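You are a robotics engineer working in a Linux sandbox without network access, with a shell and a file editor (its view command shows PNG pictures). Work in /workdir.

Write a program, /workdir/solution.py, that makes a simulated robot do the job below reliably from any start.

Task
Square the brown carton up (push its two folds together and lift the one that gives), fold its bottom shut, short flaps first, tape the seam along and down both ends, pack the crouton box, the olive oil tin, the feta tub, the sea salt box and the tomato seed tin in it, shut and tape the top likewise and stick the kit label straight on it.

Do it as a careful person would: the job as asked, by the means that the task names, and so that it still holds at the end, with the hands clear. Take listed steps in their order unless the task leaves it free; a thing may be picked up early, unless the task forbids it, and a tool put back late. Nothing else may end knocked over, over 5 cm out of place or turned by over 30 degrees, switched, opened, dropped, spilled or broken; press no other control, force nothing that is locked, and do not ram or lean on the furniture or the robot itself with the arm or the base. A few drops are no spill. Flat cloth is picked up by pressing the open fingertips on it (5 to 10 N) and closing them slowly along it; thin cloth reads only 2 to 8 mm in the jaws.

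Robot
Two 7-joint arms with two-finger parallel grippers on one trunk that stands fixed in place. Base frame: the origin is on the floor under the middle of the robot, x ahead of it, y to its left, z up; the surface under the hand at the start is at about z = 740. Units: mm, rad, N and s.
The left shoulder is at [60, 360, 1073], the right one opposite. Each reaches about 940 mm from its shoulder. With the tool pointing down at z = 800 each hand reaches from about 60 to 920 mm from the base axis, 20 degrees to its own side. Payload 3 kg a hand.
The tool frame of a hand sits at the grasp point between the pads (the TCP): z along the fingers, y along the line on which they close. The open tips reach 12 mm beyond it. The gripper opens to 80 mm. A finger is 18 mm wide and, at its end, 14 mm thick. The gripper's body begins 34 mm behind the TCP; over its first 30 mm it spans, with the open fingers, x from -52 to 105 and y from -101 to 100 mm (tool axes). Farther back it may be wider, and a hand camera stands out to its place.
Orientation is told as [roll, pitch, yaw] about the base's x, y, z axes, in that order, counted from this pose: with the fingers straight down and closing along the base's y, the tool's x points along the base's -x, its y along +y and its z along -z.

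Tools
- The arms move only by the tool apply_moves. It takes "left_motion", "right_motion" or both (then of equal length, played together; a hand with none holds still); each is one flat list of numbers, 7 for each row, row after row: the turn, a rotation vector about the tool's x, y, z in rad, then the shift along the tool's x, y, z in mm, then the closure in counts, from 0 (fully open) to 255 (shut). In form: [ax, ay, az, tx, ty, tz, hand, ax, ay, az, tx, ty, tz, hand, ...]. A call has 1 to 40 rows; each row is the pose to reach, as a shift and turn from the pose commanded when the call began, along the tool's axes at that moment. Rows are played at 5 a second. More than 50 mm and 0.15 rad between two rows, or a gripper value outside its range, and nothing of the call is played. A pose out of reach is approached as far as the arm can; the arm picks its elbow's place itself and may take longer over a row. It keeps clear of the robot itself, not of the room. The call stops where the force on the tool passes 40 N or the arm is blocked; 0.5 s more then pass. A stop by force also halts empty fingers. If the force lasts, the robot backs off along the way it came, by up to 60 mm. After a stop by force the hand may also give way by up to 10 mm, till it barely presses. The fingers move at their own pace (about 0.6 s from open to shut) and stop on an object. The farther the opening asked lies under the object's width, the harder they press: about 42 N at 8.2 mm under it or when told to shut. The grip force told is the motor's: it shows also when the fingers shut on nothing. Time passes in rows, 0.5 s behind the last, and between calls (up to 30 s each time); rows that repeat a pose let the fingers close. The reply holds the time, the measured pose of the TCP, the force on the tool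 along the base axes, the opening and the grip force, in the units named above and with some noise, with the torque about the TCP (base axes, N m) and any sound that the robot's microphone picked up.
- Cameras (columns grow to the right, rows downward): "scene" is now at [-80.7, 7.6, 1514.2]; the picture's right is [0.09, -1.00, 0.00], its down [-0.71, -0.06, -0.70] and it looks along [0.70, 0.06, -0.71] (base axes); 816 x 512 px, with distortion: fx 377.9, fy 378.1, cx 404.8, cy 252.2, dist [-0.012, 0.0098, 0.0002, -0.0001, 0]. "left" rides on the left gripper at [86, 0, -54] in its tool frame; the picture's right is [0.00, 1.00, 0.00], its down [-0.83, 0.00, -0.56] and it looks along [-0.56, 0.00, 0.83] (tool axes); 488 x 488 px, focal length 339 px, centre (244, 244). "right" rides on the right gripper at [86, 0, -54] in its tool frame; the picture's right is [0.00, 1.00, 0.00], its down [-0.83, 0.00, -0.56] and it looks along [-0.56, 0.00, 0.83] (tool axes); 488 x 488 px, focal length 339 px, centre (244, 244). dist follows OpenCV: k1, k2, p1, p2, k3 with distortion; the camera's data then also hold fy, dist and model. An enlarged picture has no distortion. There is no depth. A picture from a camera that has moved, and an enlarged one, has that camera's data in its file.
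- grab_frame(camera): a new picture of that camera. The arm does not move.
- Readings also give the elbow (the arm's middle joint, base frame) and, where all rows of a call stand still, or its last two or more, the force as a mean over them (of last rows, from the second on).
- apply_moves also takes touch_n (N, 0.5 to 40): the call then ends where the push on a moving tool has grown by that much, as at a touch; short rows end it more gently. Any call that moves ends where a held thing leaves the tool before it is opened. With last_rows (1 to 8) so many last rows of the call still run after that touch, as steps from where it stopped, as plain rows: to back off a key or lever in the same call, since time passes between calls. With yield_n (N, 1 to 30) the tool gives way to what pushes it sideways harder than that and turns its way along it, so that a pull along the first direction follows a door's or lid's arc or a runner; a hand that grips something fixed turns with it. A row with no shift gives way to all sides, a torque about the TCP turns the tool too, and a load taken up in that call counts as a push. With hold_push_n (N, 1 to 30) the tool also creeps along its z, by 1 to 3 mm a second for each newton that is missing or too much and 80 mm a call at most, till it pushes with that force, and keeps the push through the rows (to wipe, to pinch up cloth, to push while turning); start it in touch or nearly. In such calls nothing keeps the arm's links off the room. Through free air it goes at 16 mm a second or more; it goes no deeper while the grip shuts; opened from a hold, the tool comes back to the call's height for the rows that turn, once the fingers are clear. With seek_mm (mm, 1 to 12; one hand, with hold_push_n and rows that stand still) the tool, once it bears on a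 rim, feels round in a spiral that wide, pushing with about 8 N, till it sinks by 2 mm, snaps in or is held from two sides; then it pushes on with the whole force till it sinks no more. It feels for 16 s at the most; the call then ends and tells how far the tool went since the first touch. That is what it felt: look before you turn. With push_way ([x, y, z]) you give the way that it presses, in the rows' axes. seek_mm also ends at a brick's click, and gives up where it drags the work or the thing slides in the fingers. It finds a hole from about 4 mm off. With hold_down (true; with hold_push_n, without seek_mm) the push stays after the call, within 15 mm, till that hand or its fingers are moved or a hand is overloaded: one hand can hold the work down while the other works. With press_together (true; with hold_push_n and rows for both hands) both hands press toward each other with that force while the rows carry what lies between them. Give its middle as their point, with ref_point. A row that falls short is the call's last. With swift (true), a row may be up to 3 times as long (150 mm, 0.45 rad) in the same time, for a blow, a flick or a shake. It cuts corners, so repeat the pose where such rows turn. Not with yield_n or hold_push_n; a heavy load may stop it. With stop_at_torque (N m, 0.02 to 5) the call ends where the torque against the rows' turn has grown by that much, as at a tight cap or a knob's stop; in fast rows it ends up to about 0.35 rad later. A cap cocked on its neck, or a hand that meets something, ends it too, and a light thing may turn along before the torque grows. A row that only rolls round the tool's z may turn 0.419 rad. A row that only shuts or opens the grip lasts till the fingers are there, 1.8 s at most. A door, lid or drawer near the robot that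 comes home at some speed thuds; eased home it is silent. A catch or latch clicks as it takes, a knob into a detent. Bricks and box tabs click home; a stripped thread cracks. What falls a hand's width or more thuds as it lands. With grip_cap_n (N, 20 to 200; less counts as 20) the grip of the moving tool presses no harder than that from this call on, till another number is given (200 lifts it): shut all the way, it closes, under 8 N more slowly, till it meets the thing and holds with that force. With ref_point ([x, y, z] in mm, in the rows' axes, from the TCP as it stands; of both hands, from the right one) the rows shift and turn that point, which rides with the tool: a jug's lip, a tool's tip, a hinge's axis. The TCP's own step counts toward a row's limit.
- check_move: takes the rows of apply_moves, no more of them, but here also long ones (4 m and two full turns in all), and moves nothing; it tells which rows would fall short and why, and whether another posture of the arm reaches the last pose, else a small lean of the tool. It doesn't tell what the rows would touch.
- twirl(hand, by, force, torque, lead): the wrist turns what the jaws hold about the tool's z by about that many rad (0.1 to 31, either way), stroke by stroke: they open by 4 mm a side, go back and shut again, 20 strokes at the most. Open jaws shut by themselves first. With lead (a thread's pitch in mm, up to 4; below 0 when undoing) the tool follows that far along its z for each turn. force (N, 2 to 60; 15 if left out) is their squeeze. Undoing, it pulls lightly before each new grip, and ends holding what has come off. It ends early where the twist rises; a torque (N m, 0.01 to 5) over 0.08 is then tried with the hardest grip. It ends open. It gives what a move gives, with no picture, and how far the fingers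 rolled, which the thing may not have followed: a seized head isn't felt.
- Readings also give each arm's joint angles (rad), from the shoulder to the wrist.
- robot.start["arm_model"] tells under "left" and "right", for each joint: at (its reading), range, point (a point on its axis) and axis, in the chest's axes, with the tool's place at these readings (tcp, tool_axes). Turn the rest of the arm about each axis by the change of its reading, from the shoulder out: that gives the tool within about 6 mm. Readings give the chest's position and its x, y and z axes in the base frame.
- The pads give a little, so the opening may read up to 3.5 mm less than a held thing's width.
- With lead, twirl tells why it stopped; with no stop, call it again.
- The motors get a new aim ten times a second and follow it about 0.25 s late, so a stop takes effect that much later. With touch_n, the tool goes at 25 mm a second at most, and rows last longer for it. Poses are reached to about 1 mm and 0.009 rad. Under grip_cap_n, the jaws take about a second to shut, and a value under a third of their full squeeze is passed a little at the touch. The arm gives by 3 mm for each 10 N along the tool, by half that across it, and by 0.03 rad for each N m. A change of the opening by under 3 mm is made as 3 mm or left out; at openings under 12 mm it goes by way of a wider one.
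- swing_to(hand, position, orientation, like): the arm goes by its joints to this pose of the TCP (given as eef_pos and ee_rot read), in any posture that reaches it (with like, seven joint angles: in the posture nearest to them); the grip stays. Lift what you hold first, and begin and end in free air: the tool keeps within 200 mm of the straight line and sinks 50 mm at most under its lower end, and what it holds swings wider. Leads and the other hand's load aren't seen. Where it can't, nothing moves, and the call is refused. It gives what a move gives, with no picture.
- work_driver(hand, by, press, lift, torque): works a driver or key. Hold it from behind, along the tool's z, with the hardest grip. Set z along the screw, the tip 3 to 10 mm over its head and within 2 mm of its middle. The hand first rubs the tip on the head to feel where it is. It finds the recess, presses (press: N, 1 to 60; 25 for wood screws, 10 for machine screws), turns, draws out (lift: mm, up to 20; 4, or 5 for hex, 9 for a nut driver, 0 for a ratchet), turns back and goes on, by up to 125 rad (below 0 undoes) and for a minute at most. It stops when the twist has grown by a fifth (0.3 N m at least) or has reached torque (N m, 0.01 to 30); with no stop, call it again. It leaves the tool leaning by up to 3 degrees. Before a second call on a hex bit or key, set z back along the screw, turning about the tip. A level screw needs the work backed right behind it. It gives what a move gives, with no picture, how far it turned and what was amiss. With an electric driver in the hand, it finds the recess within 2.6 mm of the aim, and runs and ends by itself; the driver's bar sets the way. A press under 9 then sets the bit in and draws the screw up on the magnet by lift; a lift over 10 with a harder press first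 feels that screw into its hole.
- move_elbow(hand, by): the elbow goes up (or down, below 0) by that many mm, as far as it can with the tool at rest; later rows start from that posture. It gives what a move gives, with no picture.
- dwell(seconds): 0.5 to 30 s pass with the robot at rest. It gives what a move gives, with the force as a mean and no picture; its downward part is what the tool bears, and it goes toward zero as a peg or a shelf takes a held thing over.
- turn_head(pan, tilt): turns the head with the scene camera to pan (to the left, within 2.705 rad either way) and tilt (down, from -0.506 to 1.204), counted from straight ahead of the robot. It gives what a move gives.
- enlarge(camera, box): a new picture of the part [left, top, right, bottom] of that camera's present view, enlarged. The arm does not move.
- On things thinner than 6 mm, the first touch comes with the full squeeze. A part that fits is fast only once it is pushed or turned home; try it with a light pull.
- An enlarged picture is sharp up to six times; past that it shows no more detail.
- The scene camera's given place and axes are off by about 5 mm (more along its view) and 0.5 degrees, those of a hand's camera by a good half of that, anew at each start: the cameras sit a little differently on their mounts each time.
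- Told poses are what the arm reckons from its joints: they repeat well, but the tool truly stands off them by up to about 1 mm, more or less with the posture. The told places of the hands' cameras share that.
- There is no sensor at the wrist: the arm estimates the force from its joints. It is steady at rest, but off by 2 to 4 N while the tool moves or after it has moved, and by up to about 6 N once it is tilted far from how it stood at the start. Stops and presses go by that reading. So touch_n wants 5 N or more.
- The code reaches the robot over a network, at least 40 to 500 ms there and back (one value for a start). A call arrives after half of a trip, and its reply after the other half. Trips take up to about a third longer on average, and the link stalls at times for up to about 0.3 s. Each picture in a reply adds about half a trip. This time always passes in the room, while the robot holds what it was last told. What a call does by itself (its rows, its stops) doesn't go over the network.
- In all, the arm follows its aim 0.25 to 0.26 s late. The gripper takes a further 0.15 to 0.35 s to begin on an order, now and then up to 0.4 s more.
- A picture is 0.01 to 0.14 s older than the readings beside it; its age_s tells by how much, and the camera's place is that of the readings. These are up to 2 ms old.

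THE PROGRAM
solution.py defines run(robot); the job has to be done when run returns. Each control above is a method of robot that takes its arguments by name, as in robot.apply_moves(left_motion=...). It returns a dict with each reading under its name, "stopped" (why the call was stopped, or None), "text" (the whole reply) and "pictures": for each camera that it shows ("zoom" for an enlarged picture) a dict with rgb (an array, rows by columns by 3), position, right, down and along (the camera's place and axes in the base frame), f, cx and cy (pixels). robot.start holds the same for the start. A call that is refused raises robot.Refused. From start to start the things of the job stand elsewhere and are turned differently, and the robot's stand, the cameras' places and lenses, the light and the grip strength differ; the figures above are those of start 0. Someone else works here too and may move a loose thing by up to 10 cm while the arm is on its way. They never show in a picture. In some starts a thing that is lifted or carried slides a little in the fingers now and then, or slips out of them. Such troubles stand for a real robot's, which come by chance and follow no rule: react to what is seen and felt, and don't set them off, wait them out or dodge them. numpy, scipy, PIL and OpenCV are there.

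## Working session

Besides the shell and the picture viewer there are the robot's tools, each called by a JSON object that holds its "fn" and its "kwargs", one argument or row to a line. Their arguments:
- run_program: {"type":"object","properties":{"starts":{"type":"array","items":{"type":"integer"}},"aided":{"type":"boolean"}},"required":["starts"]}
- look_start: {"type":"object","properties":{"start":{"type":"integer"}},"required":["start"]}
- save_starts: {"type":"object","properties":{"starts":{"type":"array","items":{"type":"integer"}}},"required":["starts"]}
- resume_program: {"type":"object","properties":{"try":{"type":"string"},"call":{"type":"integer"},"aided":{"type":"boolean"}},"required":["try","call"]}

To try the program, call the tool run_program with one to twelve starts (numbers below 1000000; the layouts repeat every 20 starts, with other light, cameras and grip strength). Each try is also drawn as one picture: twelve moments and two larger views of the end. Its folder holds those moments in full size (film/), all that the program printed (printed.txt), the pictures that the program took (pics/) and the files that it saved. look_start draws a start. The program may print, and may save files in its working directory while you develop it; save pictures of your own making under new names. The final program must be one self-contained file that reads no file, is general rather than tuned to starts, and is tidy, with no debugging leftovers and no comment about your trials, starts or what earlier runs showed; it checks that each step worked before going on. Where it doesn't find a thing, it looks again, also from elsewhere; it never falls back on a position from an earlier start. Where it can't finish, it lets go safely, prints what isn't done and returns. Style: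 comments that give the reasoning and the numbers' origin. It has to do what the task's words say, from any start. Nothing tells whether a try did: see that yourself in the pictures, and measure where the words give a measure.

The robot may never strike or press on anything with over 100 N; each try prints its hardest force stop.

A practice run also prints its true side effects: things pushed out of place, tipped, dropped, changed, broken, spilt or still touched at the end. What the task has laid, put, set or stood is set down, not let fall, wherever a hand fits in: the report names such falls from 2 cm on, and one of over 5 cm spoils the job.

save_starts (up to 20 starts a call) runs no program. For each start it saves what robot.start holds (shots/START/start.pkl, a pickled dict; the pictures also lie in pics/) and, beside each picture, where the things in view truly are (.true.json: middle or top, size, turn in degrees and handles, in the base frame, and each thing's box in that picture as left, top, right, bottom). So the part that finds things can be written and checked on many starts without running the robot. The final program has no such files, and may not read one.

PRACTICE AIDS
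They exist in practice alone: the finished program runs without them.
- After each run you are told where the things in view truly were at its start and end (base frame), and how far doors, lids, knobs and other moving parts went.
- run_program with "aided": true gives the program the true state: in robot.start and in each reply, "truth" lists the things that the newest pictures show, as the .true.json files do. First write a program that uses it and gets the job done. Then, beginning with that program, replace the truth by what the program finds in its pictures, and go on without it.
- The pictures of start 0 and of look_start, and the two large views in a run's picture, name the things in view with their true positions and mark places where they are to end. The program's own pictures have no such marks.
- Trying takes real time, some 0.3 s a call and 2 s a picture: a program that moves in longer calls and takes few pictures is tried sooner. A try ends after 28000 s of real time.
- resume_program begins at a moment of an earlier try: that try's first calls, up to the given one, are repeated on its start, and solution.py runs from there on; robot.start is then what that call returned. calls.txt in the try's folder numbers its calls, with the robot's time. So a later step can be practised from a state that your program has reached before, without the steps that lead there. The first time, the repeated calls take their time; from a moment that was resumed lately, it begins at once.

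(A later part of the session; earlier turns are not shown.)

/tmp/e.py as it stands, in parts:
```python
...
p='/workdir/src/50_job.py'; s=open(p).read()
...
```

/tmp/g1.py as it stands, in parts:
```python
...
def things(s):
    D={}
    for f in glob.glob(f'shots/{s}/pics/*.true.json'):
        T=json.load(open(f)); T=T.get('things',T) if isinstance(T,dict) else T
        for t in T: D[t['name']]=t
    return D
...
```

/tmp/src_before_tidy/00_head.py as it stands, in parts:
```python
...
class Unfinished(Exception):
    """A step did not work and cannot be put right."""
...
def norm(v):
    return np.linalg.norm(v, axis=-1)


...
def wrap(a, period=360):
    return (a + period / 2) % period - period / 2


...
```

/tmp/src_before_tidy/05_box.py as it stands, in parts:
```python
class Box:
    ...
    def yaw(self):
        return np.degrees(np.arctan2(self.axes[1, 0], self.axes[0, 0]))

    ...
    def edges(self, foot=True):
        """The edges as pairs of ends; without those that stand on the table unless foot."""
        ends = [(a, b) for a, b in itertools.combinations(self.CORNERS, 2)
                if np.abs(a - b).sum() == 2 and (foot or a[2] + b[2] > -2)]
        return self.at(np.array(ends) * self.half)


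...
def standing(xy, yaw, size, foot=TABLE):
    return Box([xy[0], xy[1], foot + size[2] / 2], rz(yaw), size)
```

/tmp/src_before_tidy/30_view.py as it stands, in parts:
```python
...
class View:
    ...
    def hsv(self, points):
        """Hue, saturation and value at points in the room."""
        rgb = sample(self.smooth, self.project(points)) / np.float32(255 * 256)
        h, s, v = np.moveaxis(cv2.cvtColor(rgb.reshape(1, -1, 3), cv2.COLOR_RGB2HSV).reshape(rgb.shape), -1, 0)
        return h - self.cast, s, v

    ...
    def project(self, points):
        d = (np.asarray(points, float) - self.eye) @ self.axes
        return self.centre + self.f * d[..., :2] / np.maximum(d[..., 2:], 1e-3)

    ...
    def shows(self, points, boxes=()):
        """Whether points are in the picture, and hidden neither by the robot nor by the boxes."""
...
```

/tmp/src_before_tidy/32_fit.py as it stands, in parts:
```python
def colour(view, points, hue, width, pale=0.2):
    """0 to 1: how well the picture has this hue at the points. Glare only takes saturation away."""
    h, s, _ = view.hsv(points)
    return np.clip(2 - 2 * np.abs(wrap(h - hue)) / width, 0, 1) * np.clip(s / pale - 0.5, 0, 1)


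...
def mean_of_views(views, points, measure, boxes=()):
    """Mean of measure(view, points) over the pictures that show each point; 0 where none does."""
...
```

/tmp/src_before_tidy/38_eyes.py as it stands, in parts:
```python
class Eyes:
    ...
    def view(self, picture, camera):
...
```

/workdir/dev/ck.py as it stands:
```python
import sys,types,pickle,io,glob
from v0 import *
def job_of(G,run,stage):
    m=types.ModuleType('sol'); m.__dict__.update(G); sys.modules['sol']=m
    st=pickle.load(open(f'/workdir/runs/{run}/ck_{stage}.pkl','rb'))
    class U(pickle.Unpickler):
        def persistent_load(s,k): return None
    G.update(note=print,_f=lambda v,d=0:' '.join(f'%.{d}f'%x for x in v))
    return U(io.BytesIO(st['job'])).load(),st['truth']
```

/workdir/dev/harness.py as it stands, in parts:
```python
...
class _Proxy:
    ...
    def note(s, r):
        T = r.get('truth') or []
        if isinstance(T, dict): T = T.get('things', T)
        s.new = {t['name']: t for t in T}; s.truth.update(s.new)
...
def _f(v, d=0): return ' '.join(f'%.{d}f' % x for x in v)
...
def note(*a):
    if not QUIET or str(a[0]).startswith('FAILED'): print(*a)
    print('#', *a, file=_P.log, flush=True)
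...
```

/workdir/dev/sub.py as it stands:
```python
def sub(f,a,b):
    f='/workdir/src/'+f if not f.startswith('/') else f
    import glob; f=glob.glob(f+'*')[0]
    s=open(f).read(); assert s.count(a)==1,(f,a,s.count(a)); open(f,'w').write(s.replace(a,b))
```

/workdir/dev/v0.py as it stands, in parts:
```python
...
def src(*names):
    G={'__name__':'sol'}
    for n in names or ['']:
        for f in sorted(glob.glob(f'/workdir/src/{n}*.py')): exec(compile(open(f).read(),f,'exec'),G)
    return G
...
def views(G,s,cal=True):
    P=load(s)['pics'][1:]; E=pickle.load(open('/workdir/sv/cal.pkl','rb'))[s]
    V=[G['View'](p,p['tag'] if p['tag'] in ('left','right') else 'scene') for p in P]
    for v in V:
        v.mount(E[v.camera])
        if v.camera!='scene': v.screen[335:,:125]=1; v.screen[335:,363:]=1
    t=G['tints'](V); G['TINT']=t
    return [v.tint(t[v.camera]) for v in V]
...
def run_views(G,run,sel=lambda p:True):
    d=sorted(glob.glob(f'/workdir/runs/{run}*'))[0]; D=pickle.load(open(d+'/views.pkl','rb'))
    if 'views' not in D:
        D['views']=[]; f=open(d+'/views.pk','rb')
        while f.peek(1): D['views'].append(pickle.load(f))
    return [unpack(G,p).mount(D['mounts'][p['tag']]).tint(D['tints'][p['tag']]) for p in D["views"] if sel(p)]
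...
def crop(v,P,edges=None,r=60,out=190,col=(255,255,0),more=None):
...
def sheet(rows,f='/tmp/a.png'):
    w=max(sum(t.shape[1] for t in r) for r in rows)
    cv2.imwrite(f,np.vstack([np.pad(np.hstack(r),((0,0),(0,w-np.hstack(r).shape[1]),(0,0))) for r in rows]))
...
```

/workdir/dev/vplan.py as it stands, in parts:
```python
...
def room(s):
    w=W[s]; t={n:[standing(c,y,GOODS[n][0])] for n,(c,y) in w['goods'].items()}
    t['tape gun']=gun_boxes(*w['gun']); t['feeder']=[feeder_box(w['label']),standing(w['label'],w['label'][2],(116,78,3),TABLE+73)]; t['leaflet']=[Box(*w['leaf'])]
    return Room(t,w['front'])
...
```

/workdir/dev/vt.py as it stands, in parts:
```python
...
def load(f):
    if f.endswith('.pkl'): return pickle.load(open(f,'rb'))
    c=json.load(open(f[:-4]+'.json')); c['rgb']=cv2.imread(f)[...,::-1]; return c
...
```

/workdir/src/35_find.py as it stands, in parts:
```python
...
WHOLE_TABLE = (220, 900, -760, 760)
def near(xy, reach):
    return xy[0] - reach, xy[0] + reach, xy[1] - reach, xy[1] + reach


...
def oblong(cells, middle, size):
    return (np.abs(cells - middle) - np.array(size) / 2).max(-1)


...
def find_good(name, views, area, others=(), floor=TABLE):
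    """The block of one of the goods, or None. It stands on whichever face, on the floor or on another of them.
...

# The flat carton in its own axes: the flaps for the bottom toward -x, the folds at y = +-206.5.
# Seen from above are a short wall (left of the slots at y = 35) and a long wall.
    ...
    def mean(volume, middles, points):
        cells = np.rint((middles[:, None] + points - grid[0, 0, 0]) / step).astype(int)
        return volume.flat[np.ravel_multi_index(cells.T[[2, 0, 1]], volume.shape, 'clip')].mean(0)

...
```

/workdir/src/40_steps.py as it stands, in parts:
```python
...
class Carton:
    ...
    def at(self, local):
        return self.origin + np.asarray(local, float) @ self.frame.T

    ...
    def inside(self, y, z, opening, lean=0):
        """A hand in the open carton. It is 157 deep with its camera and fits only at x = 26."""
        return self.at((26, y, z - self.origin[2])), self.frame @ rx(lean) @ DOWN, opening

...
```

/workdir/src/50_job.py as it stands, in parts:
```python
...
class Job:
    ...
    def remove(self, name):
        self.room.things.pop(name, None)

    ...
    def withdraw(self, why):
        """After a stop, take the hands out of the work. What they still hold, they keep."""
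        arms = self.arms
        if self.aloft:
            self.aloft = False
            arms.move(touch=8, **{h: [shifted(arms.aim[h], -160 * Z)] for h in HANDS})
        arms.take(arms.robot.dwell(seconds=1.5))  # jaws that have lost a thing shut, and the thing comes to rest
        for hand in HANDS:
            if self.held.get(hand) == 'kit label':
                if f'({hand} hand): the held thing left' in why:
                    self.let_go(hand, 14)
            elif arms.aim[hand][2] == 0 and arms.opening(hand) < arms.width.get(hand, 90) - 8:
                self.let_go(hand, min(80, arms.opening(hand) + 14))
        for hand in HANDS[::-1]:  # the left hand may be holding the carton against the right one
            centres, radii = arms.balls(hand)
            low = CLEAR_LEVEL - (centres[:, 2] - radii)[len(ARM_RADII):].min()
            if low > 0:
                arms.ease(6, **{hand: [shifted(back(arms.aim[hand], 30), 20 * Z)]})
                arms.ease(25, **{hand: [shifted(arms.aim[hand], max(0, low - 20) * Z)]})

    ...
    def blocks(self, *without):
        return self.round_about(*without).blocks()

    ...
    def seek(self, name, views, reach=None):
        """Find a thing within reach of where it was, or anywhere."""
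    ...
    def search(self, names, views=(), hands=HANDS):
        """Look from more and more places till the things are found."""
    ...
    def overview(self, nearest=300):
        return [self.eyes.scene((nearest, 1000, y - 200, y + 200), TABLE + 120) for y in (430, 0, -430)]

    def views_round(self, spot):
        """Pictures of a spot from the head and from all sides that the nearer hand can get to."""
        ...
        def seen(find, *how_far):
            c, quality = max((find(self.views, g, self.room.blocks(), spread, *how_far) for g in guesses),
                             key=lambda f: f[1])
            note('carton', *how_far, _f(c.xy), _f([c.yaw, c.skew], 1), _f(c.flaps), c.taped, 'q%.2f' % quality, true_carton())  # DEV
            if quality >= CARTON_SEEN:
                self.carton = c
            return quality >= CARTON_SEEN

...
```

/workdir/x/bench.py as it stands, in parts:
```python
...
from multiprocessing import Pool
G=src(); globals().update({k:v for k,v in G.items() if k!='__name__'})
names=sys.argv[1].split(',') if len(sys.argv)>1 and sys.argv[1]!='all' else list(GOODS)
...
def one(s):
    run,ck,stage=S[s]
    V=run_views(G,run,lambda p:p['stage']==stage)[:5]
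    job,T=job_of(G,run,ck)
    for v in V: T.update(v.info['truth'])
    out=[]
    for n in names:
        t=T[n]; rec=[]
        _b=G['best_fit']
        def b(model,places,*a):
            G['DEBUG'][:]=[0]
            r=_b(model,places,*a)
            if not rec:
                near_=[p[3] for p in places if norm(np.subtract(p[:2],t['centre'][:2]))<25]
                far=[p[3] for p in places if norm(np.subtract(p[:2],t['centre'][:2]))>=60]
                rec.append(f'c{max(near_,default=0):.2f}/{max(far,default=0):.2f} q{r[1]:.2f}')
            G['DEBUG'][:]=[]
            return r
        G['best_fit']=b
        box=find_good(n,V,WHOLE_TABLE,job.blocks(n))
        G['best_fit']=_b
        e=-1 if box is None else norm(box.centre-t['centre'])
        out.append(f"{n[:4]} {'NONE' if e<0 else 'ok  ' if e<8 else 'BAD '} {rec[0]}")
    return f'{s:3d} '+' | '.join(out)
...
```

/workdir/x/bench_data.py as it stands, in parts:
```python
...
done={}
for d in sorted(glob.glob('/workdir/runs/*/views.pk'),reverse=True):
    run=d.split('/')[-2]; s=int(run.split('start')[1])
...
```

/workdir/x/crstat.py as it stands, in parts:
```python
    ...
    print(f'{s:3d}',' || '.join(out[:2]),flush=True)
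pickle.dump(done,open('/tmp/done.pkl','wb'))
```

```bash
cd /workdir && cat > x/bshow.py <<'EOF'
from ck import *
G=src(); globals().update(G)
S=pickle.load(open('/workdir/x/bench_sets.pkl','rb'))
rows=[]
for s,n in ((4,'crouton box'),(6,'crouton box'),(133,'crouton box'),(136,'crouton box'),(14,'feta tub'),(23,'feta tub'),(54,'feta tub'),(134,'feta tub')):
    run,ck,stage=S[s]
    V=run_views(G,run,lambda p:p['stage']==stage)[:5]
    job,T=job_of(G,run,ck)
    for v in V: T.update(v.info['truth'])
    c=np.array(T[n]['centre'])
    box=find_good(n,V,WHOLE_TABLE,job.blocks(n))
    print(s,n,c,box and (box.centre.round(),2*box.half,round(box.yaw())),[bool(v.shows(c+15*Z,job.blocks(n))) for v in V],[np.round(v.hsv(c[None]+15*Z),2).ravel().tolist() for v in V if v.shows(c+15*Z)][:1])
    r=[crop(v,c,r=110,out=170) for v in V if v.inside(v.project(c),-10)][:4]
    r+= [np.zeros((170,170,3),np.uint8)]*(4-len(r))
    rows.append(r)
sheet([rows[i]+rows[i+4] for i in range(4)])
EOF
./py x/bshow.py
```

```text
4 crouton box [308. 208. 760.] (array([338., 203., 760.]), array([100.,  54.,  40.]), -9) [True, True, False, False, False] [[31.719999313354492, 0.7900000214576721, 0.550000011920929]]
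6 crouton box [544. 326. 760.] (array([544., 326., 760.]), array([100.,  54.,  40.]), -11) [True, True, False, True, False] [[29.459999084472656, 0.8299999833106995, 0.6000000238418579]]
133 crouton box [646. 398. 760.] (array([583., 149., 790.]), array([ 40.,  54., 100.]), 93) [True, True, False, True, False] [[24.469999313354492, 0.7400000095367432, 0.6499999761581421]]
136 crouton box [520. 271. 760.] None [True, True, False, True, False] [[21.059999465942383, 0.6899999976158142, 0.5699999928474426]]
14 feta tub [673. 104. 758.] (array([640., 110., 775.]), array([36., 52., 70.]), -142) [True, True, False, False, False] [[343.2799987792969, 0.009999999776482582, 0.8600000143051147]]
23 feta tub [682. 144. 758.] (array([718., 129., 766.]), array([36., 70., 52.]), 75) [False, False, False, False, False] [[30.06999969482422, 0.7200000286102295, 0.8600000143051147]]
54 feta tub [673. 104. 758.] None [False, False, False, False, False] [[28.81999969482422, 0.6399999856948853, 0.36000001430511475]]
134 feta tub [673. 104. 758.] (array([232., 425., 766.]), array([36., 70., 52.]), 142) [False, False, False, False, False] [[32.2400016784668, 0.7099999785423279, 0.7699999809265137]]
```

View /tmp/a.png

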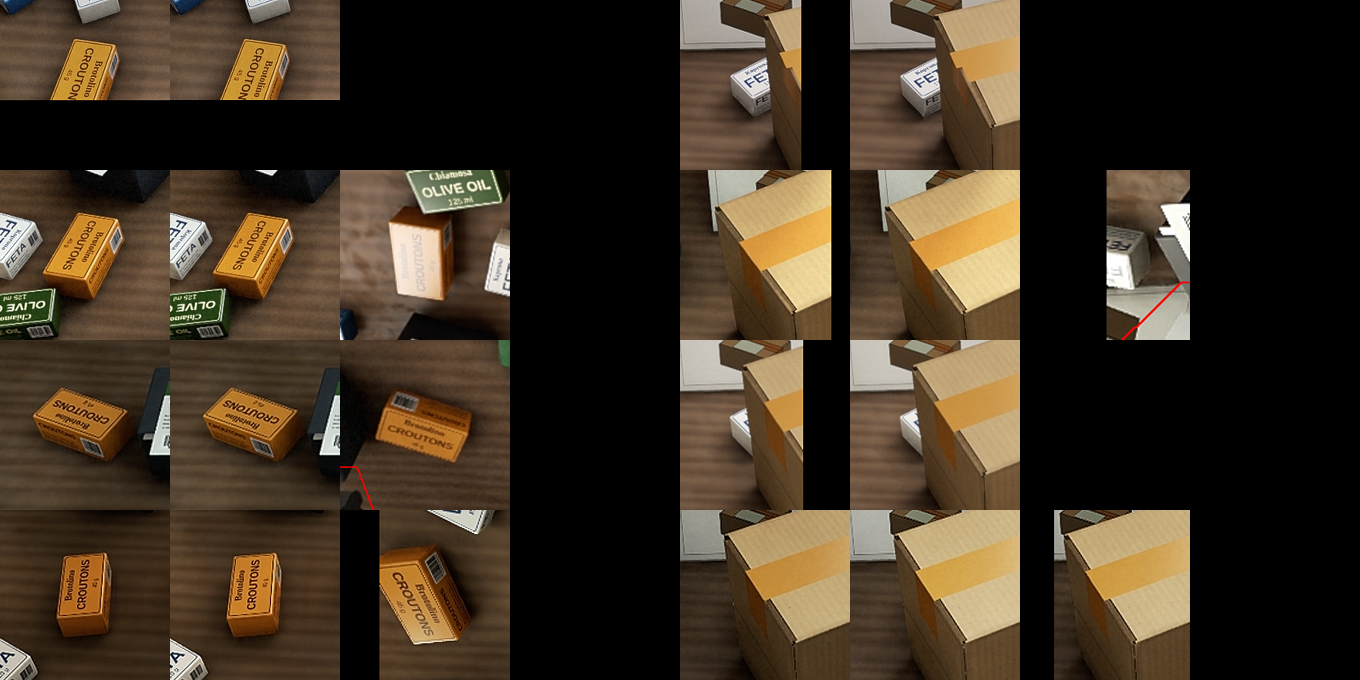

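```bash
cd /workdir && grep -n "GOODS\[" src/*.py; grep -n "find_again\|\.search(" src/*.py; cp -r src /tmp/src_before_136 && ./py - <<'EOF'
from sub import sub
sub('35_', '''# Length, width and height; hue, its tolerance and the saturation that counts. Feta is white.
GOODS = {
    'crouton box': ((100, 54, 40), (39, 18, 0.42)),
    'olive oil tin': ((90, 50, 32), (95, 36, 0.2)),
    'feta tub': ((70, 52, 36), None),
    'sea salt box': ((70, 46, 32), (211, 30, 0.2)),
    'tomato seed tin': ((60, 42, 22), (3, 18, 0.13)),
}
''', '''def hued(*hue):
    return lambda view, points: colour(view, points, *hue)


def orange(view, points):
    """In the shade orange takes the wood's hue, but in any light it has about three times as much colour."""
    _, s, v = view.hsv(points)
    return colour(view, points, 33, 32, 0.1) * np.log(np.clip(s * v / 0.15, 1, 4)) / np.log(4)


# Length, width and height, and what their colour looks like.
GOODS = {
    'crouton box': ((100, 54, 40), orange),
    'olive oil tin': ((90, 50, 32), hued(95, 36, 0.2)),
    'feta tub': ((70, 52, 36), whiteness),
    'sea salt box': ((70, 46, 32), hued(211, 30, 0.2)),
    'tomato seed tin': ((60, 42, 22), hued(3, 18, 0.13)),
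}
''')
sub('35_', "(length, width, height), hue = GOODS[name]", "(length, width, height), looks = GOODS[name]")
sub('35_', "hue = 29, 18, 0.65  # in", "looks = hued(29, 18, 0.65)  # in")
sub('35_', '''            image = sum(mean_of_views(views, grid - Z * down, (lambda v, p: colour(v, p, *hue)) if hue else whiteness,
                                      others) for down in (0, size[2] - 2)) / 2
''', '''            image = sum(mean_of_views(views, grid - Z * down, looks, others) for down in (0, size[2] - 2)) / 2
''')
sub('35_', '''    orange = mean_of_views(views, tape, lambda v, p: colour(v, p, 30, 16, 0.25), others).mean(1)
''','''    amber = mean_of_views(views, tape, hued(30, 16, 0.25), others).mean(1)
''')
sub('35_', "np.minimum(1, 0.4 + 2 * orange)", "np.minimum(1, 0.4 + 2 * amber)")
sub('35_', '''              (mean_of_views(views, grid, lambda v, p: colour(v, p, 112, 40, 0.15), others),
               lambda c: oblong(c, (46, 0), (22, 76)))]''','''              (mean_of_views(views, grid, hued(112, 40, 0.15), others), lambda c: oblong(c, (46, 0), (22, 76)))]''')
EOF
grep -n "orange" src/*.py; time ./py x/bench.py crou | awk '{printf "%s | ", $0; if (NR%4==0) print ""}'
```

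```text
src/35_find.py:89:    (length, width, height), hue = GOODS[name]
src/50_job.py:128:    def find_again(self, name):
src/50_job.py:135:        self.search([name], [*self.overview(170), *map(self.eyes.hand, hands)], hands)
src/50_job.py:144:                self.find_again(name)
src/50_job.py:246:    job.search(THINGS, views)
src/55_goods.py:84:            job.find_again(name)
src/67_tape.py:199:            job.find_again('tape gun')
src/35_find.py:10:def orange(view, points):
src/35_find.py:11:    """In the shade orange takes the wood's hue, but in any light it has about three times as much colour."""
src/35_find.py:18:    'crouton box': ((100, 54, 40), orange),
src/35_find.py:199:    """0 to 1: the handle is green and the tape orange; one side shows the green hub, the other the grey plate."""
  1 crou ok   c0.52/0.40 q0.79 |   4 crou BAD  c0.59/0.27 q0.54 |   6 crou ok   c0.40/0.22 q0.72 |   7 crou ok   c0.58/0.26 q0.76 | 
  9 crou ok   c0.52/0.25 q0.76 |  11 crou ok   c0.50/0.28 q0.72 |  13 crou ok   c0.49/0.29 q0.72 |  14 crou ok   c0.50/0.29 q0.77 | 
 17 crou ok   c0.47/0.27 q0.76 |  18 crou ok   c0.52/0.34 q0.76 |  19 crou ok   c0.48/0.19 q0.74 |  22 crou ok   c0.53/0.28 q0.66 | 
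 23 crou ok   c0.54/0.32 q0.79 |  24 crou ok   c0.56/0.26 q0.53 |  31 crou ok   c0.52/0.36 q0.70 |  42 crou ok   c0.71/0.26 q0.81 | 
 43 crou ok   c0.42/0.30 q0.77 |  46 crou ok   c0.43/0.29 q0.72 |  47 crou ok   c0.66/0.33 q0.76 |  49 crou ok   c0.43/0.31 q0.76 | 
 50 crou ok   c0.64/0.19 q0.75 |  51 crou ok   c0.47/0.26 q0.76 |  54 crou ok   c0.46/0.25 q0.71 |  73 crou ok   c0.50/0.30 q0.72 | 
124 crou ok   c0.60/0.27 q0.84 | 130 crou ok   c0.65/0.20 q0.73 | 131 crou ok   c0.31/0.34 q0.74 | 132 crou ok   c0.53/0.22 q0.72 | 
133 crou ok   c0.46/0.21 q0.74 | 134 crou ok   c0.48/0.18 q0.74 | 135 crou ok   c0.51/0.22 q0.66 | 136 crou ok   c0.54/0.21 q0.79 | 
137 crou ok   c0.51/0.20 q0.78 | 138 crou ok   c0.51/0.26 q0.70 | 139 crou ok   c0.49/0.16 q0.74 | 
real	0m34.567s
user	1m5.445s
sys	0m1.010s
```

```bash
cd /workdir && cat > x/bench2.py <<'EOF'
from ck import *
import os,re
from multiprocessing import Pool
G=src(); globals().update({k:v for k,v in G.items() if k!='__name__'})
D=pickle.load(open('/tmp/done.pkl','rb'))
NEW=G['GOODS']['crouton box']; OLD=(NEW[0],hued(39,18,0.42))
def err(V,area,others,t):
    out=[]
    for spec in (OLD,NEW):
        G['GOODS']['crouton box']=spec
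        b=find_good('crouton box',V,area,others)
        out.append(-1 if b is None else max(norm(b.centre-t['centre']),abs(wrap(2*(b.yaw()-t['yaw']))/2)))
    return out
def one(run):
    res=[]
    log=open(f'/workdir/runs/{run}/log.txt').read()
    calls={int(m) for m in re.findall(r'^(\d+) hand<look<(?:pick|draw_out)',log,re.M)}
    if run in D.values():
        V=run_views(G,run,lambda p:p['stage']=='survey')
        job,T=job_of(G,run,'survey')
        others=[b for n in ('flat carton','tape gun','kit label') for b in job.room.things[n]]
        res.append(('survey',run,*err(V,WHOLE_TABLE,others,T['crouton box'])))
    for v in run_views(G,run,lambda p:p['call'] in calls):
        t=v.info['truth'].get('crouton box')
        if t and abs(t['centre'][2]-760)<2 and norm(np.subtract(v.info['poses'][v.camera][0][:2],t['centre'][:2]))<25:
            res.append((f'look{v.info["call"]}',run,*err([v],near(t['centre'],85),[],t)))
    return res
runs=[d.split('/')[-2] for d in sorted(glob.glob('/workdir/runs/*/views.pk'))]
def safe(run):
    try: return one(run)
    except Exception as e: return [('exc',run+repr(e)[:50],0,0)]
with Pool(2) as P: R=sum(P.map(safe,runs),[])
for kind in ('survey','look','exc'):
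    E=np.array([r[2:] for r in R if r[0].startswith(kind)])
    if len(E): print(kind,len(E),'none',(E<0).sum(0),'>3',(E>3).sum(0),'median',np.median(E,0).round(2))
for r in R:
    if min(r[2:])<0 or max(r[2:])>3 or r[0]=='exc': print(r[0],r[1],np.round(r[2:],1))
EOF
time ./py x/bench2.py | head -60
```

```text
look 17 none [1 0] >3 [0 0] median [0.96 0.96]
exc 49 none [0 0] >3 [0 0] median [0. 0.]
look297 077_start11 [-1.   0.5]
exc 077_start15KeyError('flat carton') [0 0]
exc 080_start10KeyError('flat carton') [0 0]
exc 080_start16KeyError('flat carton') [0 0]
exc 080_start18KeyError('flat carton') [0 0]
exc 080_start19KeyError('flat carton') [0 0]
exc 081_start22KeyError('flat carton') [0 0]
exc 081_start30KeyError('flat carton') [0 0]
exc 082_start23KeyError('flat carton') [0 0]
exc 083_start24FileNotFoundError(2, 'No such file or directory') [0 0]
exc 084_start31KeyError('flat carton') [0 0]
exc 084_start53KeyError('flat carton') [0 0]
exc 099_start24KeyError('flat carton') [0 0]
exc 099_start42KeyError('flat carton') [0 0]
exc 099_start43KeyError('flat carton') [0 0]
exc 099_start46KeyError('flat carton') [0 0]
exc 099_start47KeyError('flat carton') [0 0]
exc 099_start49KeyError('flat carton') [0 0]
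exc 099_start50KeyError('flat carton') [0 0]
exc 099_start51KeyError('flat carton') [0 0]
exc 099_start54KeyError('flat carton') [0 0]
exc 099_start73KeyError('flat carton') [0 0]
exc 105_start111KeyError('flat carton') [0 0]
exc 105_start112KeyError('flat carton') [0 0]
exc 107_start0KeyError('flat carton') [0 0]
exc 108_start12KeyError('flat carton') [0 0]
exc 108_start2KeyError('flat carton') [0 0]
exc 108_start3KeyError('flat carton') [0 0]
exc 109_start1KeyError('flat carton') [0 0]
exc 109_start11KeyError('flat carton') [0 0]
exc 110_start13KeyError('flat carton') [0 0]
exc 111_start17KeyError('flat carton') [0 0]
exc 111_start4KeyError('flat carton') [0 0]
exc 111_start6KeyError('flat carton') [0 0]
exc 112_start14KeyError('flat carton') [0 0]
exc 112_start5KeyError('flat carton') [0 0]
exc 112_start7KeyError('flat carton') [0 0]
exc 112_start9KeyError('flat carton') [0 0]
exc 115_start128KeyError('flat carton') [0 0]
exc 118_start124KeyError('flat carton') [0 0]
exc 118_start130KeyError('flat carton') [0 0]
exc 118_start131KeyError('flat carton') [0 0]
exc 118_start132KeyError('flat carton') [0 0]
exc 118_start133KeyError('flat carton') [0 0]
exc 118_start134KeyError('flat carton') [0 0]
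exc 118_start135KeyError('flat carton') [0 0]
exc 118_start136KeyError('flat carton') [0 0]
exc 118_start137KeyError('flat carton') [0 0]
exc 118_start138KeyError('flat carton') [0 0]
exc 118_start139KeyError('flat carton') [0 0]
real	0m10.169s
user	0m15.030s
sys	0m1.867s
```

```bash
cd /workdir && sed -i "s/job,T=job_of(G,run,'survey')/job,T=job_of(G,run,'square_up')/" x/bench2.py && time ./py x/bench2.py | head -40
```

```text
survey 48 none [0 0] >3 [0 0] median [1.01 1.03]
look 69 none [2 0] >3 [0 0] median [1.03 1.04]
exc 1 none [0 0] >3 [0 0] median [0. 0.]
look297 077_start11 [-1.   0.5]
exc 083_start24FileNotFoundError(2, 'No such file or directory') [0 0]
look306 118_start136 [-1.   0.5]
real	4m18.076s
user	8m20.178s
sys	0m1.446s
```

```bash
cd /workdir && ./py - <<'EOF'
from sub import sub
sub('50_', '''        self.search([name], [*self.overview(170), *map(self.eyes.hand, hands)], hands)
''', '''        views = [*self.overview(170), *map(self.eyes.hand, hands)]
        for _ in range(5):
            self.search([name], views, hands)
            # From afar, a drawing on the leaflet can pass for one of the goods.
            if name not in GOODS or self.seek(name, self.views_round(self.seen[name].centre), 15):
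                return self.remove('look-alikes')
            note('look-alike', _f(self.seen[name].centre))  # DEV
            self.room.things.setdefault('look-alikes', []).extend(self.room.things.pop(name))
        raise Unfinished(f'cannot find the {name}')
''')
EOF
sed -n 1,60p src/45_plan.py; cat dev/build.py | head -70; cat x/mid128.py
```

```text
# ---------------------------------------------------------------------------------------------
# Choosing where to work

ROOM_NEEDED = 14  # between a hand and a thing: twice what the pictures and the arm may be off
WRIST_SKIN = np.array([(48 * cos(a), 48 * sin(a), z) for a in range(0, 360, 20) for z in range(-240, -110, 20)])


def underside(steps, boxes=()):
    """The lowest points, one for each 8 mm square, of the hands at the steps and of the blocks."""
    p = np.concatenate([np.r_[hand_points(s), s[0] + WRIST_SKIN @ s[1].T] for s in steps] + [skin(b) for b in boxes])
    p = p[p[:, 2].argsort()]
    return p[np.unique((p[:, :2] / 8).round(), axis=0, return_index=True)[1]]


def spread_out(points, places):
    """Points given about the origin, at each of the places (x, y, yaw)."""
    return points @ np.swapaxes(rz(places[:, 2]), 1, 2) + np.c_[places[:, :2], 0 * places[:, 2]][:, None]


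def grid_of(xs, ys, yaws):
    return np.array(list(itertools.product(xs, ys, yaws)), float)


def margin(boxes=(), other=None, **paths):
    """The least margin of the arms along their paths, each in its best posture."""
    return min(follow(filled([path], 80, 0.3)[0], hand, boxes, other)[1].max(initial=-1)
               for hand, path in paths.items())


def within_reach(step, hand):
    """The step, drawn toward the shoulder as far as the arm needs."""
    toward = (MIRROR[hand] @ SHOULDER - step[0]) * (1, 1, 0)
    steps = (shifted(step, part * toward) for part in np.arange(0, 0.4, 0.06))
    return next((s for s in steps if margin(**{hand: [s]}) > 0), step)


def erecting_margin(flat, tube):
    """Opening the tube and standing it on end are one long way; on the whole of it a joint may get to its limit."""
    way = erecting(flat, tube)
    return min(margin(**pair(way[:4])), margin(**pair(way[4:])), margin(**pair(way)) + 0.15)


def taping_margin(c):
    """The margin of the arms in taping. It is least where they cross, as the tape goes down the left end."""
    run = [placed(GUN_GRIP, *c.gun(*way)) for way in TAPE_WAY]
    first, worst, _ = follow(filled([run], 80, 0.3)[0], 'right')
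    if worst.max(initial=-1) < 0:
        return -1
    crossing = follow(filled([run[:7]], 80, 0.3)[0], 'right')[2][posture_worth(first, worst).argmax()]
    # The robot keeps its arms some 8 mm further apart than their balls are.
    holding = margin((), all_balls(crossing, 'right', NO_LOAD), left=[c.steadying(70), c.steadying(-8)])
    return min(worst.max(), holding - 0.08)


def packing_margin(c):
    """The margin of the arms in the open carton. At best the wrist clears its flaps by 5 mm."""
    paths = {'left': c.reaching_in(LOWEST, 1) + c.reaching_in(LOWEST, -1)[2:], 'right': c.reaching_in(LOWEST, 0)}
    return min(margin(**paths), 4 * margin(c.outline()[1], **paths))
"""build.py [--final] [--from RUN_DIR STAGE] [--until STAGE] [--extra FILE] [--set PYTHON]"""
import sys,glob,base64,zlib,pickle
a=sys.argv[1:]; opt=lambda k,n=1:a[a.index(k)+1:a.index(k)+1+n] if k in a else None
s=''.join(open(f).read() for f in sorted(glob.glob('/workdir/src/*.py')))
if '--final' in a: s=''.join(l for l in s.splitlines(True) if not l.rstrip().endswith('# DEV'))
else:
    state=None
    if opt('--from',2):
        run,stage=opt('--from',2); d=glob.glob(f'/workdir/runs/{run}*')[0]; raw=open(f'{d}/ck_{stage}.pkl','rb').read()
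        state=base64.b64encode(zlib.compress(raw)).decode(); print('resume',d.split('/')[-1],'call',pickle.loads(raw)['calls'])
    s+=f'\nSTATE={state!r}\nUNTIL={(opt("--until") or [None])[0]!r}\n'+open('/workdir/dev/harness.py').read()
    if opt('--extra'): s+='\n'+open(opt('--extra')[0]).read()
    if opt('--set'): s+='\n'+opt('--set')[0]+'\n'
compile(s,'solution.py','exec'); open('/workdir/solution.py','w').write(s)
def prepare(job):
    if TAPED: job.carton = job.carton.with_flaps(SHUT, True)
    job.gun_taken = True; job.remove('tape gun')
def tape(job):
    job.attempt(put_gun_back); job.stand_by('right'); job.eyes.scene(near(job.gun_home[0], 250)); t = _P.truth['green tape gun']; o, F = job.gun_home
    note('#### home', _f(np.array(t['centre']) - o - F @ (-141.5, 49.5, 0)), t['yaw'], t['tilt'])
```

```bash
cd /workdir && grep -n "MID\|UNTIL" dev/harness.py; cat > x/mid136.py <<'EOF'
def prepare(job):
    job.remove('crouton box')
if OLDC: GOODS['crouton box'] = (GOODS['crouton box'][0], hued(39, 18, 0.42))
EOF
sed -i 's/^if OLDC:.*//' x/mid136.py; ./py dev/build.py --from 118_start136 pack --until pack --extra x/mid136.py --set "MID=315;GOODS['crouton box'] = (GOODS['crouton box'][0], hued(39, 18, 0.42))"; sed -n 310,318p runs/118_start136/calls.txt | cut -c1-120
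```

```text
44:MID = 0
90:    if MID:
91:        _P.calls = MID; job.arms = job.eyes.arms = Arms(_P)
100:            if names[i] == UNTIL: break
resume 118_start136 call 298
310 585.6 s apply_moves
311 587.0 s apply_moves
312 589.3 s dwell
313 591.3 s apply_moves
314 594.1 s apply_moves
315 596.1 s apply_moves
316 598.6 s swing_to
317 600.2 s apply_moves
318 600.8 s grab_frame
```

```bash
cd /workdir && ./py dev/build.py --from 118_start136 pack --until shut_top --extra x/mid136.py --set "MID=315;GOODS['crouton box'] = (GOODS['crouton box'][0], hued(39, 18, 0.42))"
```

```text
resume 118_start136 call 298
```

{"fn": "resume_program", "kwargs": {
  "try": "118_start136",
  "call": 315,
  "aided": true
}}

```text
start 136: the program ran to its end; ended at 771 s after 80 calls; force stops 0; side effects: kit croutons was dropped, not set down; crouton box was let fall 7 cm into its place; picture: runs/119_start136/film.png
truly, at the start (base frame, mm): brown carton middle [604.0, 19.0, 742.0], turned -86.0 degrees; crouton box middle [520.0, 271.0, 760.0], turned 6.0 degrees; brown carton inside top [559.0, 16.0, 828.0], turned -86.0 degrees; olive oil tin middle [401.0, -16.0, 756.0], turned 63.0 degrees; feta tub middle [400.0, 352.0, 758.0], turned -31.0 degrees; sea salt box middle [479.0, 440.0, 756.0], turned 162.0 degrees; tomato seed tin middle [470.0, -491.0, 751.0], turned 132.0 degrees; kit label middle [718.0, 261.0, 815.0], turned -106.0 degrees; brown carton back wall middle [616.0, -151.0, 752.0], turned to 178.0 degrees (shut 90.0, open 0.0); label feeder middle [743.0, 254.0, 777.0], turned -106.0 degrees; brown carton back top flap middle [710.0, -144.0, 752.0], turned to 0.0 degrees (shut 90.0, open 0.0); brown carton back bottom flap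 middle [522.0, -157.0, 752.0], turned to 0.0 degrees (shut 90.0, open 0.0); brown carton right bottom flap middle [529.0, -192.0, 745.0], turned to -0.0 degrees (shut 90.0, open 0.0); green tape gun middle [576.0, -362.0, 769.0], turned -1.0 degrees; leaflet middle [882.0, -53.0, 873.0], turned -93.0 degrees; brown carton left bottom flap middle [512.0, 48.0, 749.0], turned to 0.0 degrees (shut 90.0, open 0.0)
truly, at the end (base frame, mm): brown carton middle [692.0, 30.0, 792.0], turned -70.0 degrees; crouton box middle [527.0, 255.0, 760.0], turned 17.0 degrees; olive oil tin middle [401.0, -16.0, 756.0], turned 63.0 degrees; feta tub middle [400.0, 352.0, 758.0], turned -31.0 degrees; sea salt box middle [479.0, 440.0, 756.0], turned 162.0 degrees; tomato seed tin middle [470.0, -491.0, 751.0], turned 132.0 degrees; kit label middle [718.0, 261.0, 815.0], turned -106.0 degrees; brown carton left top flap middle [569.0, 115.0, 882.0], turned to 0.0 degrees (shut 90.0, open 0.0); brown carton back top flap middle [529.0, -29.0, 886.0], turned to 0.8 degrees (shut 90.0, open 0.0); brown carton left wall middle [569.0, 115.0, 792.0], turned to 90.0 degrees (shut 90.0, open 0.0); brown carton back wall middle [529.0, -29.0, 792.0], turned to 90.0 degrees (shut 90.0, open 0.0); brown carton right top flap middle [652.0, -114.0, 882.0], turned to -0.0 degrees (shut 90.0, open 0.0); brown carton left bottom flap middle [583.0, 74.0, 746.0], turned to 89.9 degrees (shut 90.0, open 0.0); brown carton right wall middle [652.0, -114.0, 792.0], turned to 90.0 degrees (shut 90.0, open 0.0); green tape gun middle [579.0, -364.0, 769.0], turned 0.0 degrees; brown carton back bottom flap middle [569.0, -14.0, 742.0], turned to 90.2 degrees (shut 90.0, open 0.0)
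truly, parts that move: brown carton back wall turns from 90 (shut) to 0 (open) degrees: 178 at the start, 45 to 178 on the way, 90 at the end; brown carton back top flap turns from 90 (shut) to 0 (open) degrees: 0 at the start, 0 to 2.8 on the way, 0.8 at the end; brown carton back bottom flap turns from 90 (shut) to 0 (open) degrees: 0 at the start, 0 to 90.3 on the way, 90.2 at the end; brown carton right bottom flap turns from 90 (shut) to 0 (open) degrees: -0 at the start, -0.2 to 100.5 on the way, 89.9 at the end; brown carton left bottom flap turns from 90 (shut) to 0 (open) degrees: 0 at the start, -0.1 to 99.6 on the way, 89.9 at the end; brown carton left wall turns from 90 (shut) to 0 (open) degrees: 2 at the start, 2 to 135 on the way, 90 at the end; brown carton front bottom flap turns from 90 (shut) to 0 (open) degrees: 0 at the start, -0.1 to 90.3 on the way, 90.1 at the end; brown carton left top flap turns from 90 (shut) to 0 (open) degrees: 0 at the start, 0 to 0 on the way, 0 at the end
FAILED in pack call 394 Unfinished('cannot find the crouton box') ['attempt:1894', 'pack:2881', 'attempt:1894', 'put_in:2867', 'pick:2155', 'find_again:1948', 'search:1937']
calls 395 refused 0 t 756.7 wall 178
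```

```bash
cd /workdir && grep "^#" runs/119_start136/log.txt | cut -c1-160; ./py dev/build.py --from 118_start136 pack --until shut_top --extra x/mid136.py --set "MID=315"
```

```text
##### pack
# carton 612 -1 20.0 -0.2 0 0 0 -0 False q0.71 TRUE C 692 30 792 y-70 t90 bbf=90 btf=1 bw=90 fbf=90 lbf=90 lw=90 rbf=90 rw=90
# packed crouton box False true 8 269 760 -3 0
# look-alike 769 -163 790
# FAILED in pack call 394 Unfinished('cannot find the crouton box') ['attempt:1894', 'pack:2881', 'attempt:1894', 'put_in:2867', 'pick:2155', 'find_again:1948',
resume 118_start136 call 298
```

{"fn": "resume_program", "kwargs": {
  "try": "118_start136",
  "call": 315,
  "aided": true
}}

```text
start 136: the program ran to its end; ended at 938 s after 216 calls; force stops 0; side effects: none; picture: runs/120_start136/film.png
truly, at the start (base frame, mm): brown carton middle [604.0, 19.0, 742.0], turned -86.0 degrees; crouton box middle [520.0, 271.0, 760.0], turned 6.0 degrees; brown carton inside top [559.0, 16.0, 828.0], turned -86.0 degrees; olive oil tin middle [401.0, -16.0, 756.0], turned 63.0 degrees; feta tub middle [400.0, 352.0, 758.0], turned -31.0 degrees; sea salt box middle [479.0, 440.0, 756.0], turned 162.0 degrees; tomato seed tin middle [470.0, -491.0, 751.0], turned 132.0 degrees; kit label middle [718.0, 261.0, 815.0], turned -106.0 degrees; brown carton back wall middle [616.0, -151.0, 752.0], turned to 178.0 degrees (shut 90.0, open 0.0); label feeder middle [743.0, 254.0, 777.0], turned -106.0 degrees; brown carton back top flap middle [710.0, -144.0, 752.0], turned to 0.0 degrees (shut 90.0, open 0.0); brown carton back bottom flap middle [522.0, -157.0, 752.0], turned to 0.0 degrees (shut 90.0, open 0.0); brown carton right bottom flap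 middle [529.0, -192.0, 745.0], turned to -0.0 degrees (shut 90.0, open 0.0); green tape gun middle [576.0, -362.0, 769.0], turned -1.0 degrees; leaflet middle [882.0, -53.0, 873.0], turned -93.0 degrees; brown carton left bottom flap middle [512.0, 48.0, 749.0], turned to 0.0 degrees (shut 90.0, open 0.0)
truly, at the end (base frame, mm): brown carton middle [692.0, 30.0, 792.0], turned -70.0 degrees; crouton box middle [608.0, 94.0, 767.0], turned -160.0 degrees; olive oil tin middle [671.0, -74.0, 763.0], turned -160.0 degrees; sea salt box middle [637.0, 10.0, 796.0], turned -160.0 degrees; tomato seed tin middle [635.0, 9.0, 823.0], turned -160.0 degrees; kit label middle [718.0, 261.0, 815.0], turned -106.0 degrees; brown carton left top flap middle [569.0, 115.0, 882.0], turned to 0.0 degrees (shut 90.0, open 0.0); brown carton right top flap middle [652.0, -114.0, 882.0], turned to -0.0 degrees (shut 90.0, open 0.0); brown carton left wall middle [569.0, 115.0, 792.0], turned to 90.0 degrees (shut 90.0, open 0.0); brown carton right wall middle [652.0, -114.0, 792.0], turned to 90.0 degrees (shut 90.0, open 0.0); brown carton front top flap middle [692.0, 30.0, 886.0], turned to 0.1 degrees (shut 90.0, open 0.0); brown carton back top flap middle [529.0, -29.0, 886.0], turned to 0.8 degrees (shut 90.0, open 0.0); brown carton left bottom flap middle [583.0, 74.0, 746.0], turned to 89.9 degrees (shut 90.0, open 0.0); brown carton right bottom flap middle [637.0, -73.0, 746.0], turned to 89.9 degrees (shut 90.0, open 0.0); leaflet middle [882.0, -53.0, 873.0], turned -93.0 degrees; brown carton back wall middle [529.0, -29.0, 792.0], turned to 90.0 degrees (shut 90.0, open 0.0)
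truly, parts that move: brown carton back wall turns from 90 (shut) to 0 (open) degrees: 178 at the start, 90 to 178 on the way, 90 at the end; brown carton back top flap turns from 90 (shut) to 0 (open) degrees: 0 at the start, 0 to 0.8 on the way, 0.8 at the end; brown carton back bottom flap turns from 90 (shut) to 0 (open) degrees: 0 at the start, 0 to 90.2 on the way, 90.2 at the end; brown carton right bottom flap turns from 90 (shut) to 0 (open) degrees: -0 at the start, -0 to 89.9 on the way, 89.9 at the end; brown carton left bottom flap turns from 90 (shut) to 0 (open) degrees: 0 at the start, 0 to 89.9 on the way, 89.9 at the end; brown carton left top flap turns from 90 (shut) to 0 (open) degrees: 0 at the start, 0 to 0 on the way, 0 at the end; brown carton left wall turns from 90 (shut) to 0 (open) degrees: 90 at the start, 90 to 90 on the way, 90 at the end; brown carton front top flap turns from 90 (shut) to 0 (open) degrees: 0.1 at the start, 0.1 to 0.1 on the way, 0.1 at the end
calls 524 refused 7 t 936.8 wall 265
```

```bash
cd /workdir && grep -n -i "refus" runs/120_start136/log.txt | cut -c1-250 | head -8; cat > x/bench3.py <<'EOF'
from ck import *
import os,re
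from multiprocessing import Pool
G=src(); globals().update({k:v for k,v in G.items() if k!='__name__'})
def one(run):
    res=[]
    log=open(f'/workdir/runs/{run}/log.txt').read()
    calls={int(m) for m in re.findall(r'^(\d+) hand<look<(?:pick|draw_out)',log,re.M)}
    for v in run_views(G,run,lambda p:p['call'] in calls):
      for n in GOODS:
        t=v.info['truth'].get(n)
        if t and abs(t['centre'][2]-740-GOODS[n][0][2]/2)<2 and norm(np.subtract(v.info['poses'][v.camera][0][:2],t['centre'][:2]))<25:
            rec=[]; _b=G['best_fit']
            def b(model,places,*a):
                r=_b(model,places,*a)
                if not rec: rec.extend([max([p[3] for p in places if norm(np.subtract(p[:2],t['centre'][:2]))<30],default=0),r[1]])
                return r
            G['best_fit']=b
            box=find_good(n,[v],near(t['centre'],85),[])
            G['best_fit']=_b
            res.append((n,run,v.info['call'],*rec,-1 if box is None else norm(box.centre-t['centre'])))
    return res
runs=[d.split('/')[-2] for d in sorted(glob.glob('/workdir/runs/*/views.pk'))]
def safe(run):
    try: return one(run)
    except Exception as e: return []
with Pool(2) as P: R=sum(P.map(safe,runs),[])
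for n in GOODS:
    E=np.array([r[3:] for r in R if r[0]==n])
    print(n,len(E),'c',np.percentile(E[:,0],(0,5,20,50)).round(2),'q',np.percentile(E[:,1],(0,5,20,50)).round(2),'none',(E[:,2]<0).sum(),'bad',(E[:,2]>3).sum())
for r in R:
    if r[3]<0.2 or r[5]<0 or r[5]>3 or r[4]<0.55: print(r[:3],np.round(r[3:],2))
EOF
time ./py x/bench3.py | head -50
```

```text
222:refused swing_to it found no way there; nothing moved
224:refused swing_to it found no way there; nothing moved
226:refused swing_to it found no way there; nothing moved
227:refused swing_to it found no way there; nothing moved
229:refused swing_to it found no way there; nothing moved
230:refused swing_to it found no way there; nothing moved
231:refused swing_to it found no way there; nothing moved
crouton box 70 c [0.34 0.39 0.5  0.59] q [0.   0.57 0.64 0.68] none 0 bad 0
olive oil tin 48 c [0.   0.37 0.51 0.62] q [0.   0.   0.67 0.7 ] none 2 bad 0
feta tub 73 c [0.49 0.52 0.59 0.64] q [0.   0.55 0.59 0.64] none 1 bad 2
sea salt box 61 c [0.31 0.51 0.57 0.63] q [0.   0.66 0.68 0.72] none 0 bad 0
tomato seed tin 38 c [0.77 0.78 0.81 0.83] q [0.56 0.66 0.7  0.77] none 0 bad 1
('feta tub', '082_start24', 51) [0.52 0.   1.96]
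('olive oil tin', '084_start50', 58) [ 0.36  0.   -1.  ]
('olive oil tin', '099_start47', 377) [0.   0.   1.55]
('feta tub', '099_start47', 410) [0.62 0.64 3.21]
('crouton box', '099_start49', 349) [0.48 0.   0.82]
('tomato seed tin', '099_start49', 508) [0.78 0.7  3.16]
('feta tub', '111_start4', 542) [ 0.53  0.   -1.  ]
('feta tub', '118_start124', 376) [  0.49   0.   110.43]
('feta tub', '118_start130', 44) [0.66 0.55 1.03]
('crouton box', '118_start130', 349) [0.34 0.   1.87]
('crouton box', '118_start130', 400) [0.39 0.   1.68]
('olive oil tin', '118_start132', 346) [0.42 0.   1.99]
('sea salt box', '118_start132', 431) [0.31 0.   0.81]
('olive oil tin', '118_start135', 370) [ 0  0 -1]
real	0m15.929s
user	0m27.253s
sys	0m2.560s
```

```bash
cd /workdir && sed -n 212,240p runs/120_start136/log.txt | cut -c1-170; cat > x/bshow2.py <<'EOF'
from ck import *
G=src(); globals().update(G)
rows=[]
L=[('feta tub', '082_start24', 51),('olive oil tin', '084_start50', 58),('olive oil tin', '099_start47', 377),('crouton box', '099_start49', 349),('feta tub', '111_start4', 542),('feta tub', '118_start124', 376),('crouton box', '118_start130', 349),('olive oil tin', '118_start132', 346),('sea salt box', '118_start132', 431),('olive oil tin', '118_start135', 370)]
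T=[]
for n,run,call in L:
    v=run_views(G,run,lambda p:p['call']==call)[0]; t=v.info['truth'][n]
    b=standing(t['centre'],t['yaw'],GOODS[n][0])
    T.append(crop(v,np.array(t['centre']),b.edges(),r=90,out=270))
    print(n,run,call,t['centre'],t['yaw'],t['tilt'],np.round(v.hsv(b.at(np.array([[20,15,b.half[2]],[-20,-15,b.half[2]]]))),2).tolist())
sheet([T[:5],T[5:]])
EOF
./py x/bshow2.py | cut -c1-260
```

```text
506 move<settle<put_in<attempt<pack<attempt t914.2 l:380 539 1100 F -0 -1 1 o80 r:636 8 1010 F 0 2 -0 o54
507 swing<travel<go<see_packed<settle<put_in<attempt<pack<attempt t915.4 l:380 539 1100 F -1 -1 -0 o80 r:648 -24 1010 F -0 -1 -1 o54
508 move<travel<go<see_packed<settle<put_in<attempt<pack<attempt t917.0 l:380 539 1100 F -1 -2 -0 o80 r:649 -24 1009 F 0 -0 1 o79
509 hand<see_packed<settle<put_in<attempt<pack<attempt 
510 move<see_packed<settle<put_in<attempt<pack<attempt t919.1 l:380 539 1100 F -0 -2 -0 o80 r:624 41 1010 F 1 1 -1 o79
511 hand<see_carton<see_packed<settle<put_in<attempt<pack<attempt 
512 scene<see_carton<see_packed<settle<put_in<attempt<pack<attempt 
# carton 612 -0 20.0 -0.2 0 1 0 -0 False q0.71 TRUE C 692 30 792 y-70 t90 bbf=90 btf=1 bw=90 fbf=90 lbf=90 lw=90 rbf=90 rw=90
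# packed tomato seed tin 24 -1 824 -1 22 true 25 1 823 -180 0
513 swing<travel<go<look_at_carton<pack<attempt t922.5 l:504 380 1039 F -0 -0 -1 o80 r:624 40 1010 F 0 1 -1 o79
refused swing_to it found no way there; nothing moved
514 swing<travel<go<look_at_carton<pack<attempt t924.3 l:535 283 1013 F -1 0 0 o80 r:624 40 1010 F 1 -0 -0 o79
refused swing_to it found no way there; nothing moved
515 swing<travel<go<look_at_carton<pack<attempt t925.9 l:543 232 1005 F -0 -1 -0 o80 r:624 40 1010 F 2 -1 -1 o79
refused swing_to it found no way there; nothing moved
refused swing_to it found no way there; nothing moved
516 swing<travel<go<look_at_carton<pack<attempt t927.8 l:546 205 1003 F -1 0 -1 o80 r:624 40 1010 F 1 1 -1 o79
refused swing_to it found no way there; nothing moved
refused swing_to it found no way there; nothing moved
refused swing_to it found no way there; nothing moved
517 move<travel<go<look_at_carton<pack<attempt t930.2 l:546 178 1004 F -0 -0 1 o80 r:624 40 1010 F 1 1 -1 o79
518 swing<travel<go<look_at_carton<pack<attempt t932.0 l:546 178 1004 F -1 -0 1 o80 r:651 -31 1009 F -1 -0 -2 o79
519 swing<travel<go<look_at_carton<pack<attempt t933.9 l:546 178 1004 F -0 -1 -0 o80 r:669 -105 1006 F -0 -0 -1 o79
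520 swing<travel<go<look_at_carton<pack<attempt t935.6 l:546 178 1004 F -1 -0 0 o80 r:677 -179 1003 F -0 1 -1 o79
521 move<travel<go<look_at_carton<pack<attempt t936.8 l:546 178 1004 F -1 -0 0 o80 r:677 -179 1004 F -1 1 0 o79
522 hand<see_carton<look_at_carton<pack<attempt 
523 hand<see_carton<look_at_carton<pack<attempt 
524 scene<see_carton<look_at_carton<pack<attempt 
# carton 612 -1 20.0 -0.2 1 1 0 -0 False q0.67 TRUE C 692 30 792 y-70 t90 bbf=90 btf=1 bw=90 fbf=90 lbf=90 lw=90 rbf=90 rw=90
feta tub 082_start24 51 [449.0, 220.0, 758.0] -157.0 0 [[55.220001220703125, 35.63999938964844], [0.0, 0.03999999910593033], [1.0, 0.9599999785423279]]
olive oil tin 084_start50 58 [519.0, 145.0, 756.0] -6.0 0 [[106.08999633789062, 131.89999389648438], [0.11999999731779099, 0.18000000715255737], [0.6800000071525574, 0.6000000238418579]]
olive oil tin 099_start47 377 [555.0, 365.0, 756.0] 139.0 0 [[67.45999908447266, 156.49000549316406], [0.07999999821186066, 0.11999999731779099], [0.7699999809265137, 0.550000011920929]]
crouton box 099_start49 349 [418.0, 368.0, 760.0] -11.0 0 [[32.310001373291016, 42.7400016784668], [0.3199999928474426, 0.6200000047683716], [0.7699999809265137, 0.9399999976158142]]
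feta tub 111_start4 542 [449.0, 220.0, 758.0] -157.0 0 [[40.31999969482422, 66.4800033569336], [0.019999999552965164, 0.019999999552965164], [0.8799999952316284, 0.8299999833106995]]
feta tub 118_start124 376 [449.0, 220.0, 758.0] -157.0 0 [[41.040000915527344, 42.849998474121094], [0.019999999552965164, 0.019999999552965164], [0.9399999976158142, 0.8999999761581421]]
crouton box 118_start130 349 [746.0, 221.0, 760.0] -165.0 0 [[28.040000915527344, 34.15999984741211], [0.17000000178813934, 0.5600000023841858], [0.8199999928474426, 0.8399999737739563]]
olive oil tin 118_start132 346 [655.0, 313.0, 756.0] -93.0 0 [[50.689998626708984, 84.37000274658203], [0.33000001311302185, 0.3199999928474426], [0.49000000953674316, 0.28999999165534973]]
sea salt box 118_start132 431 [730.0, 204.0, 756.0] 0.0 0 [[212.4199981689453, 210.35000610351562], [0.38999998569488525, 0.2199999988079071], [0.4099999964237213, 0.7599999904632568]]
olive oil tin 118_start135 370 [479.0, 348.0, 756.0] 0.0 0 [[163.25, 113.0999984741211], [0.05000000074505806, 0.3400000035762787], [0.8399999737739563, 0.4000000059604645]]
```

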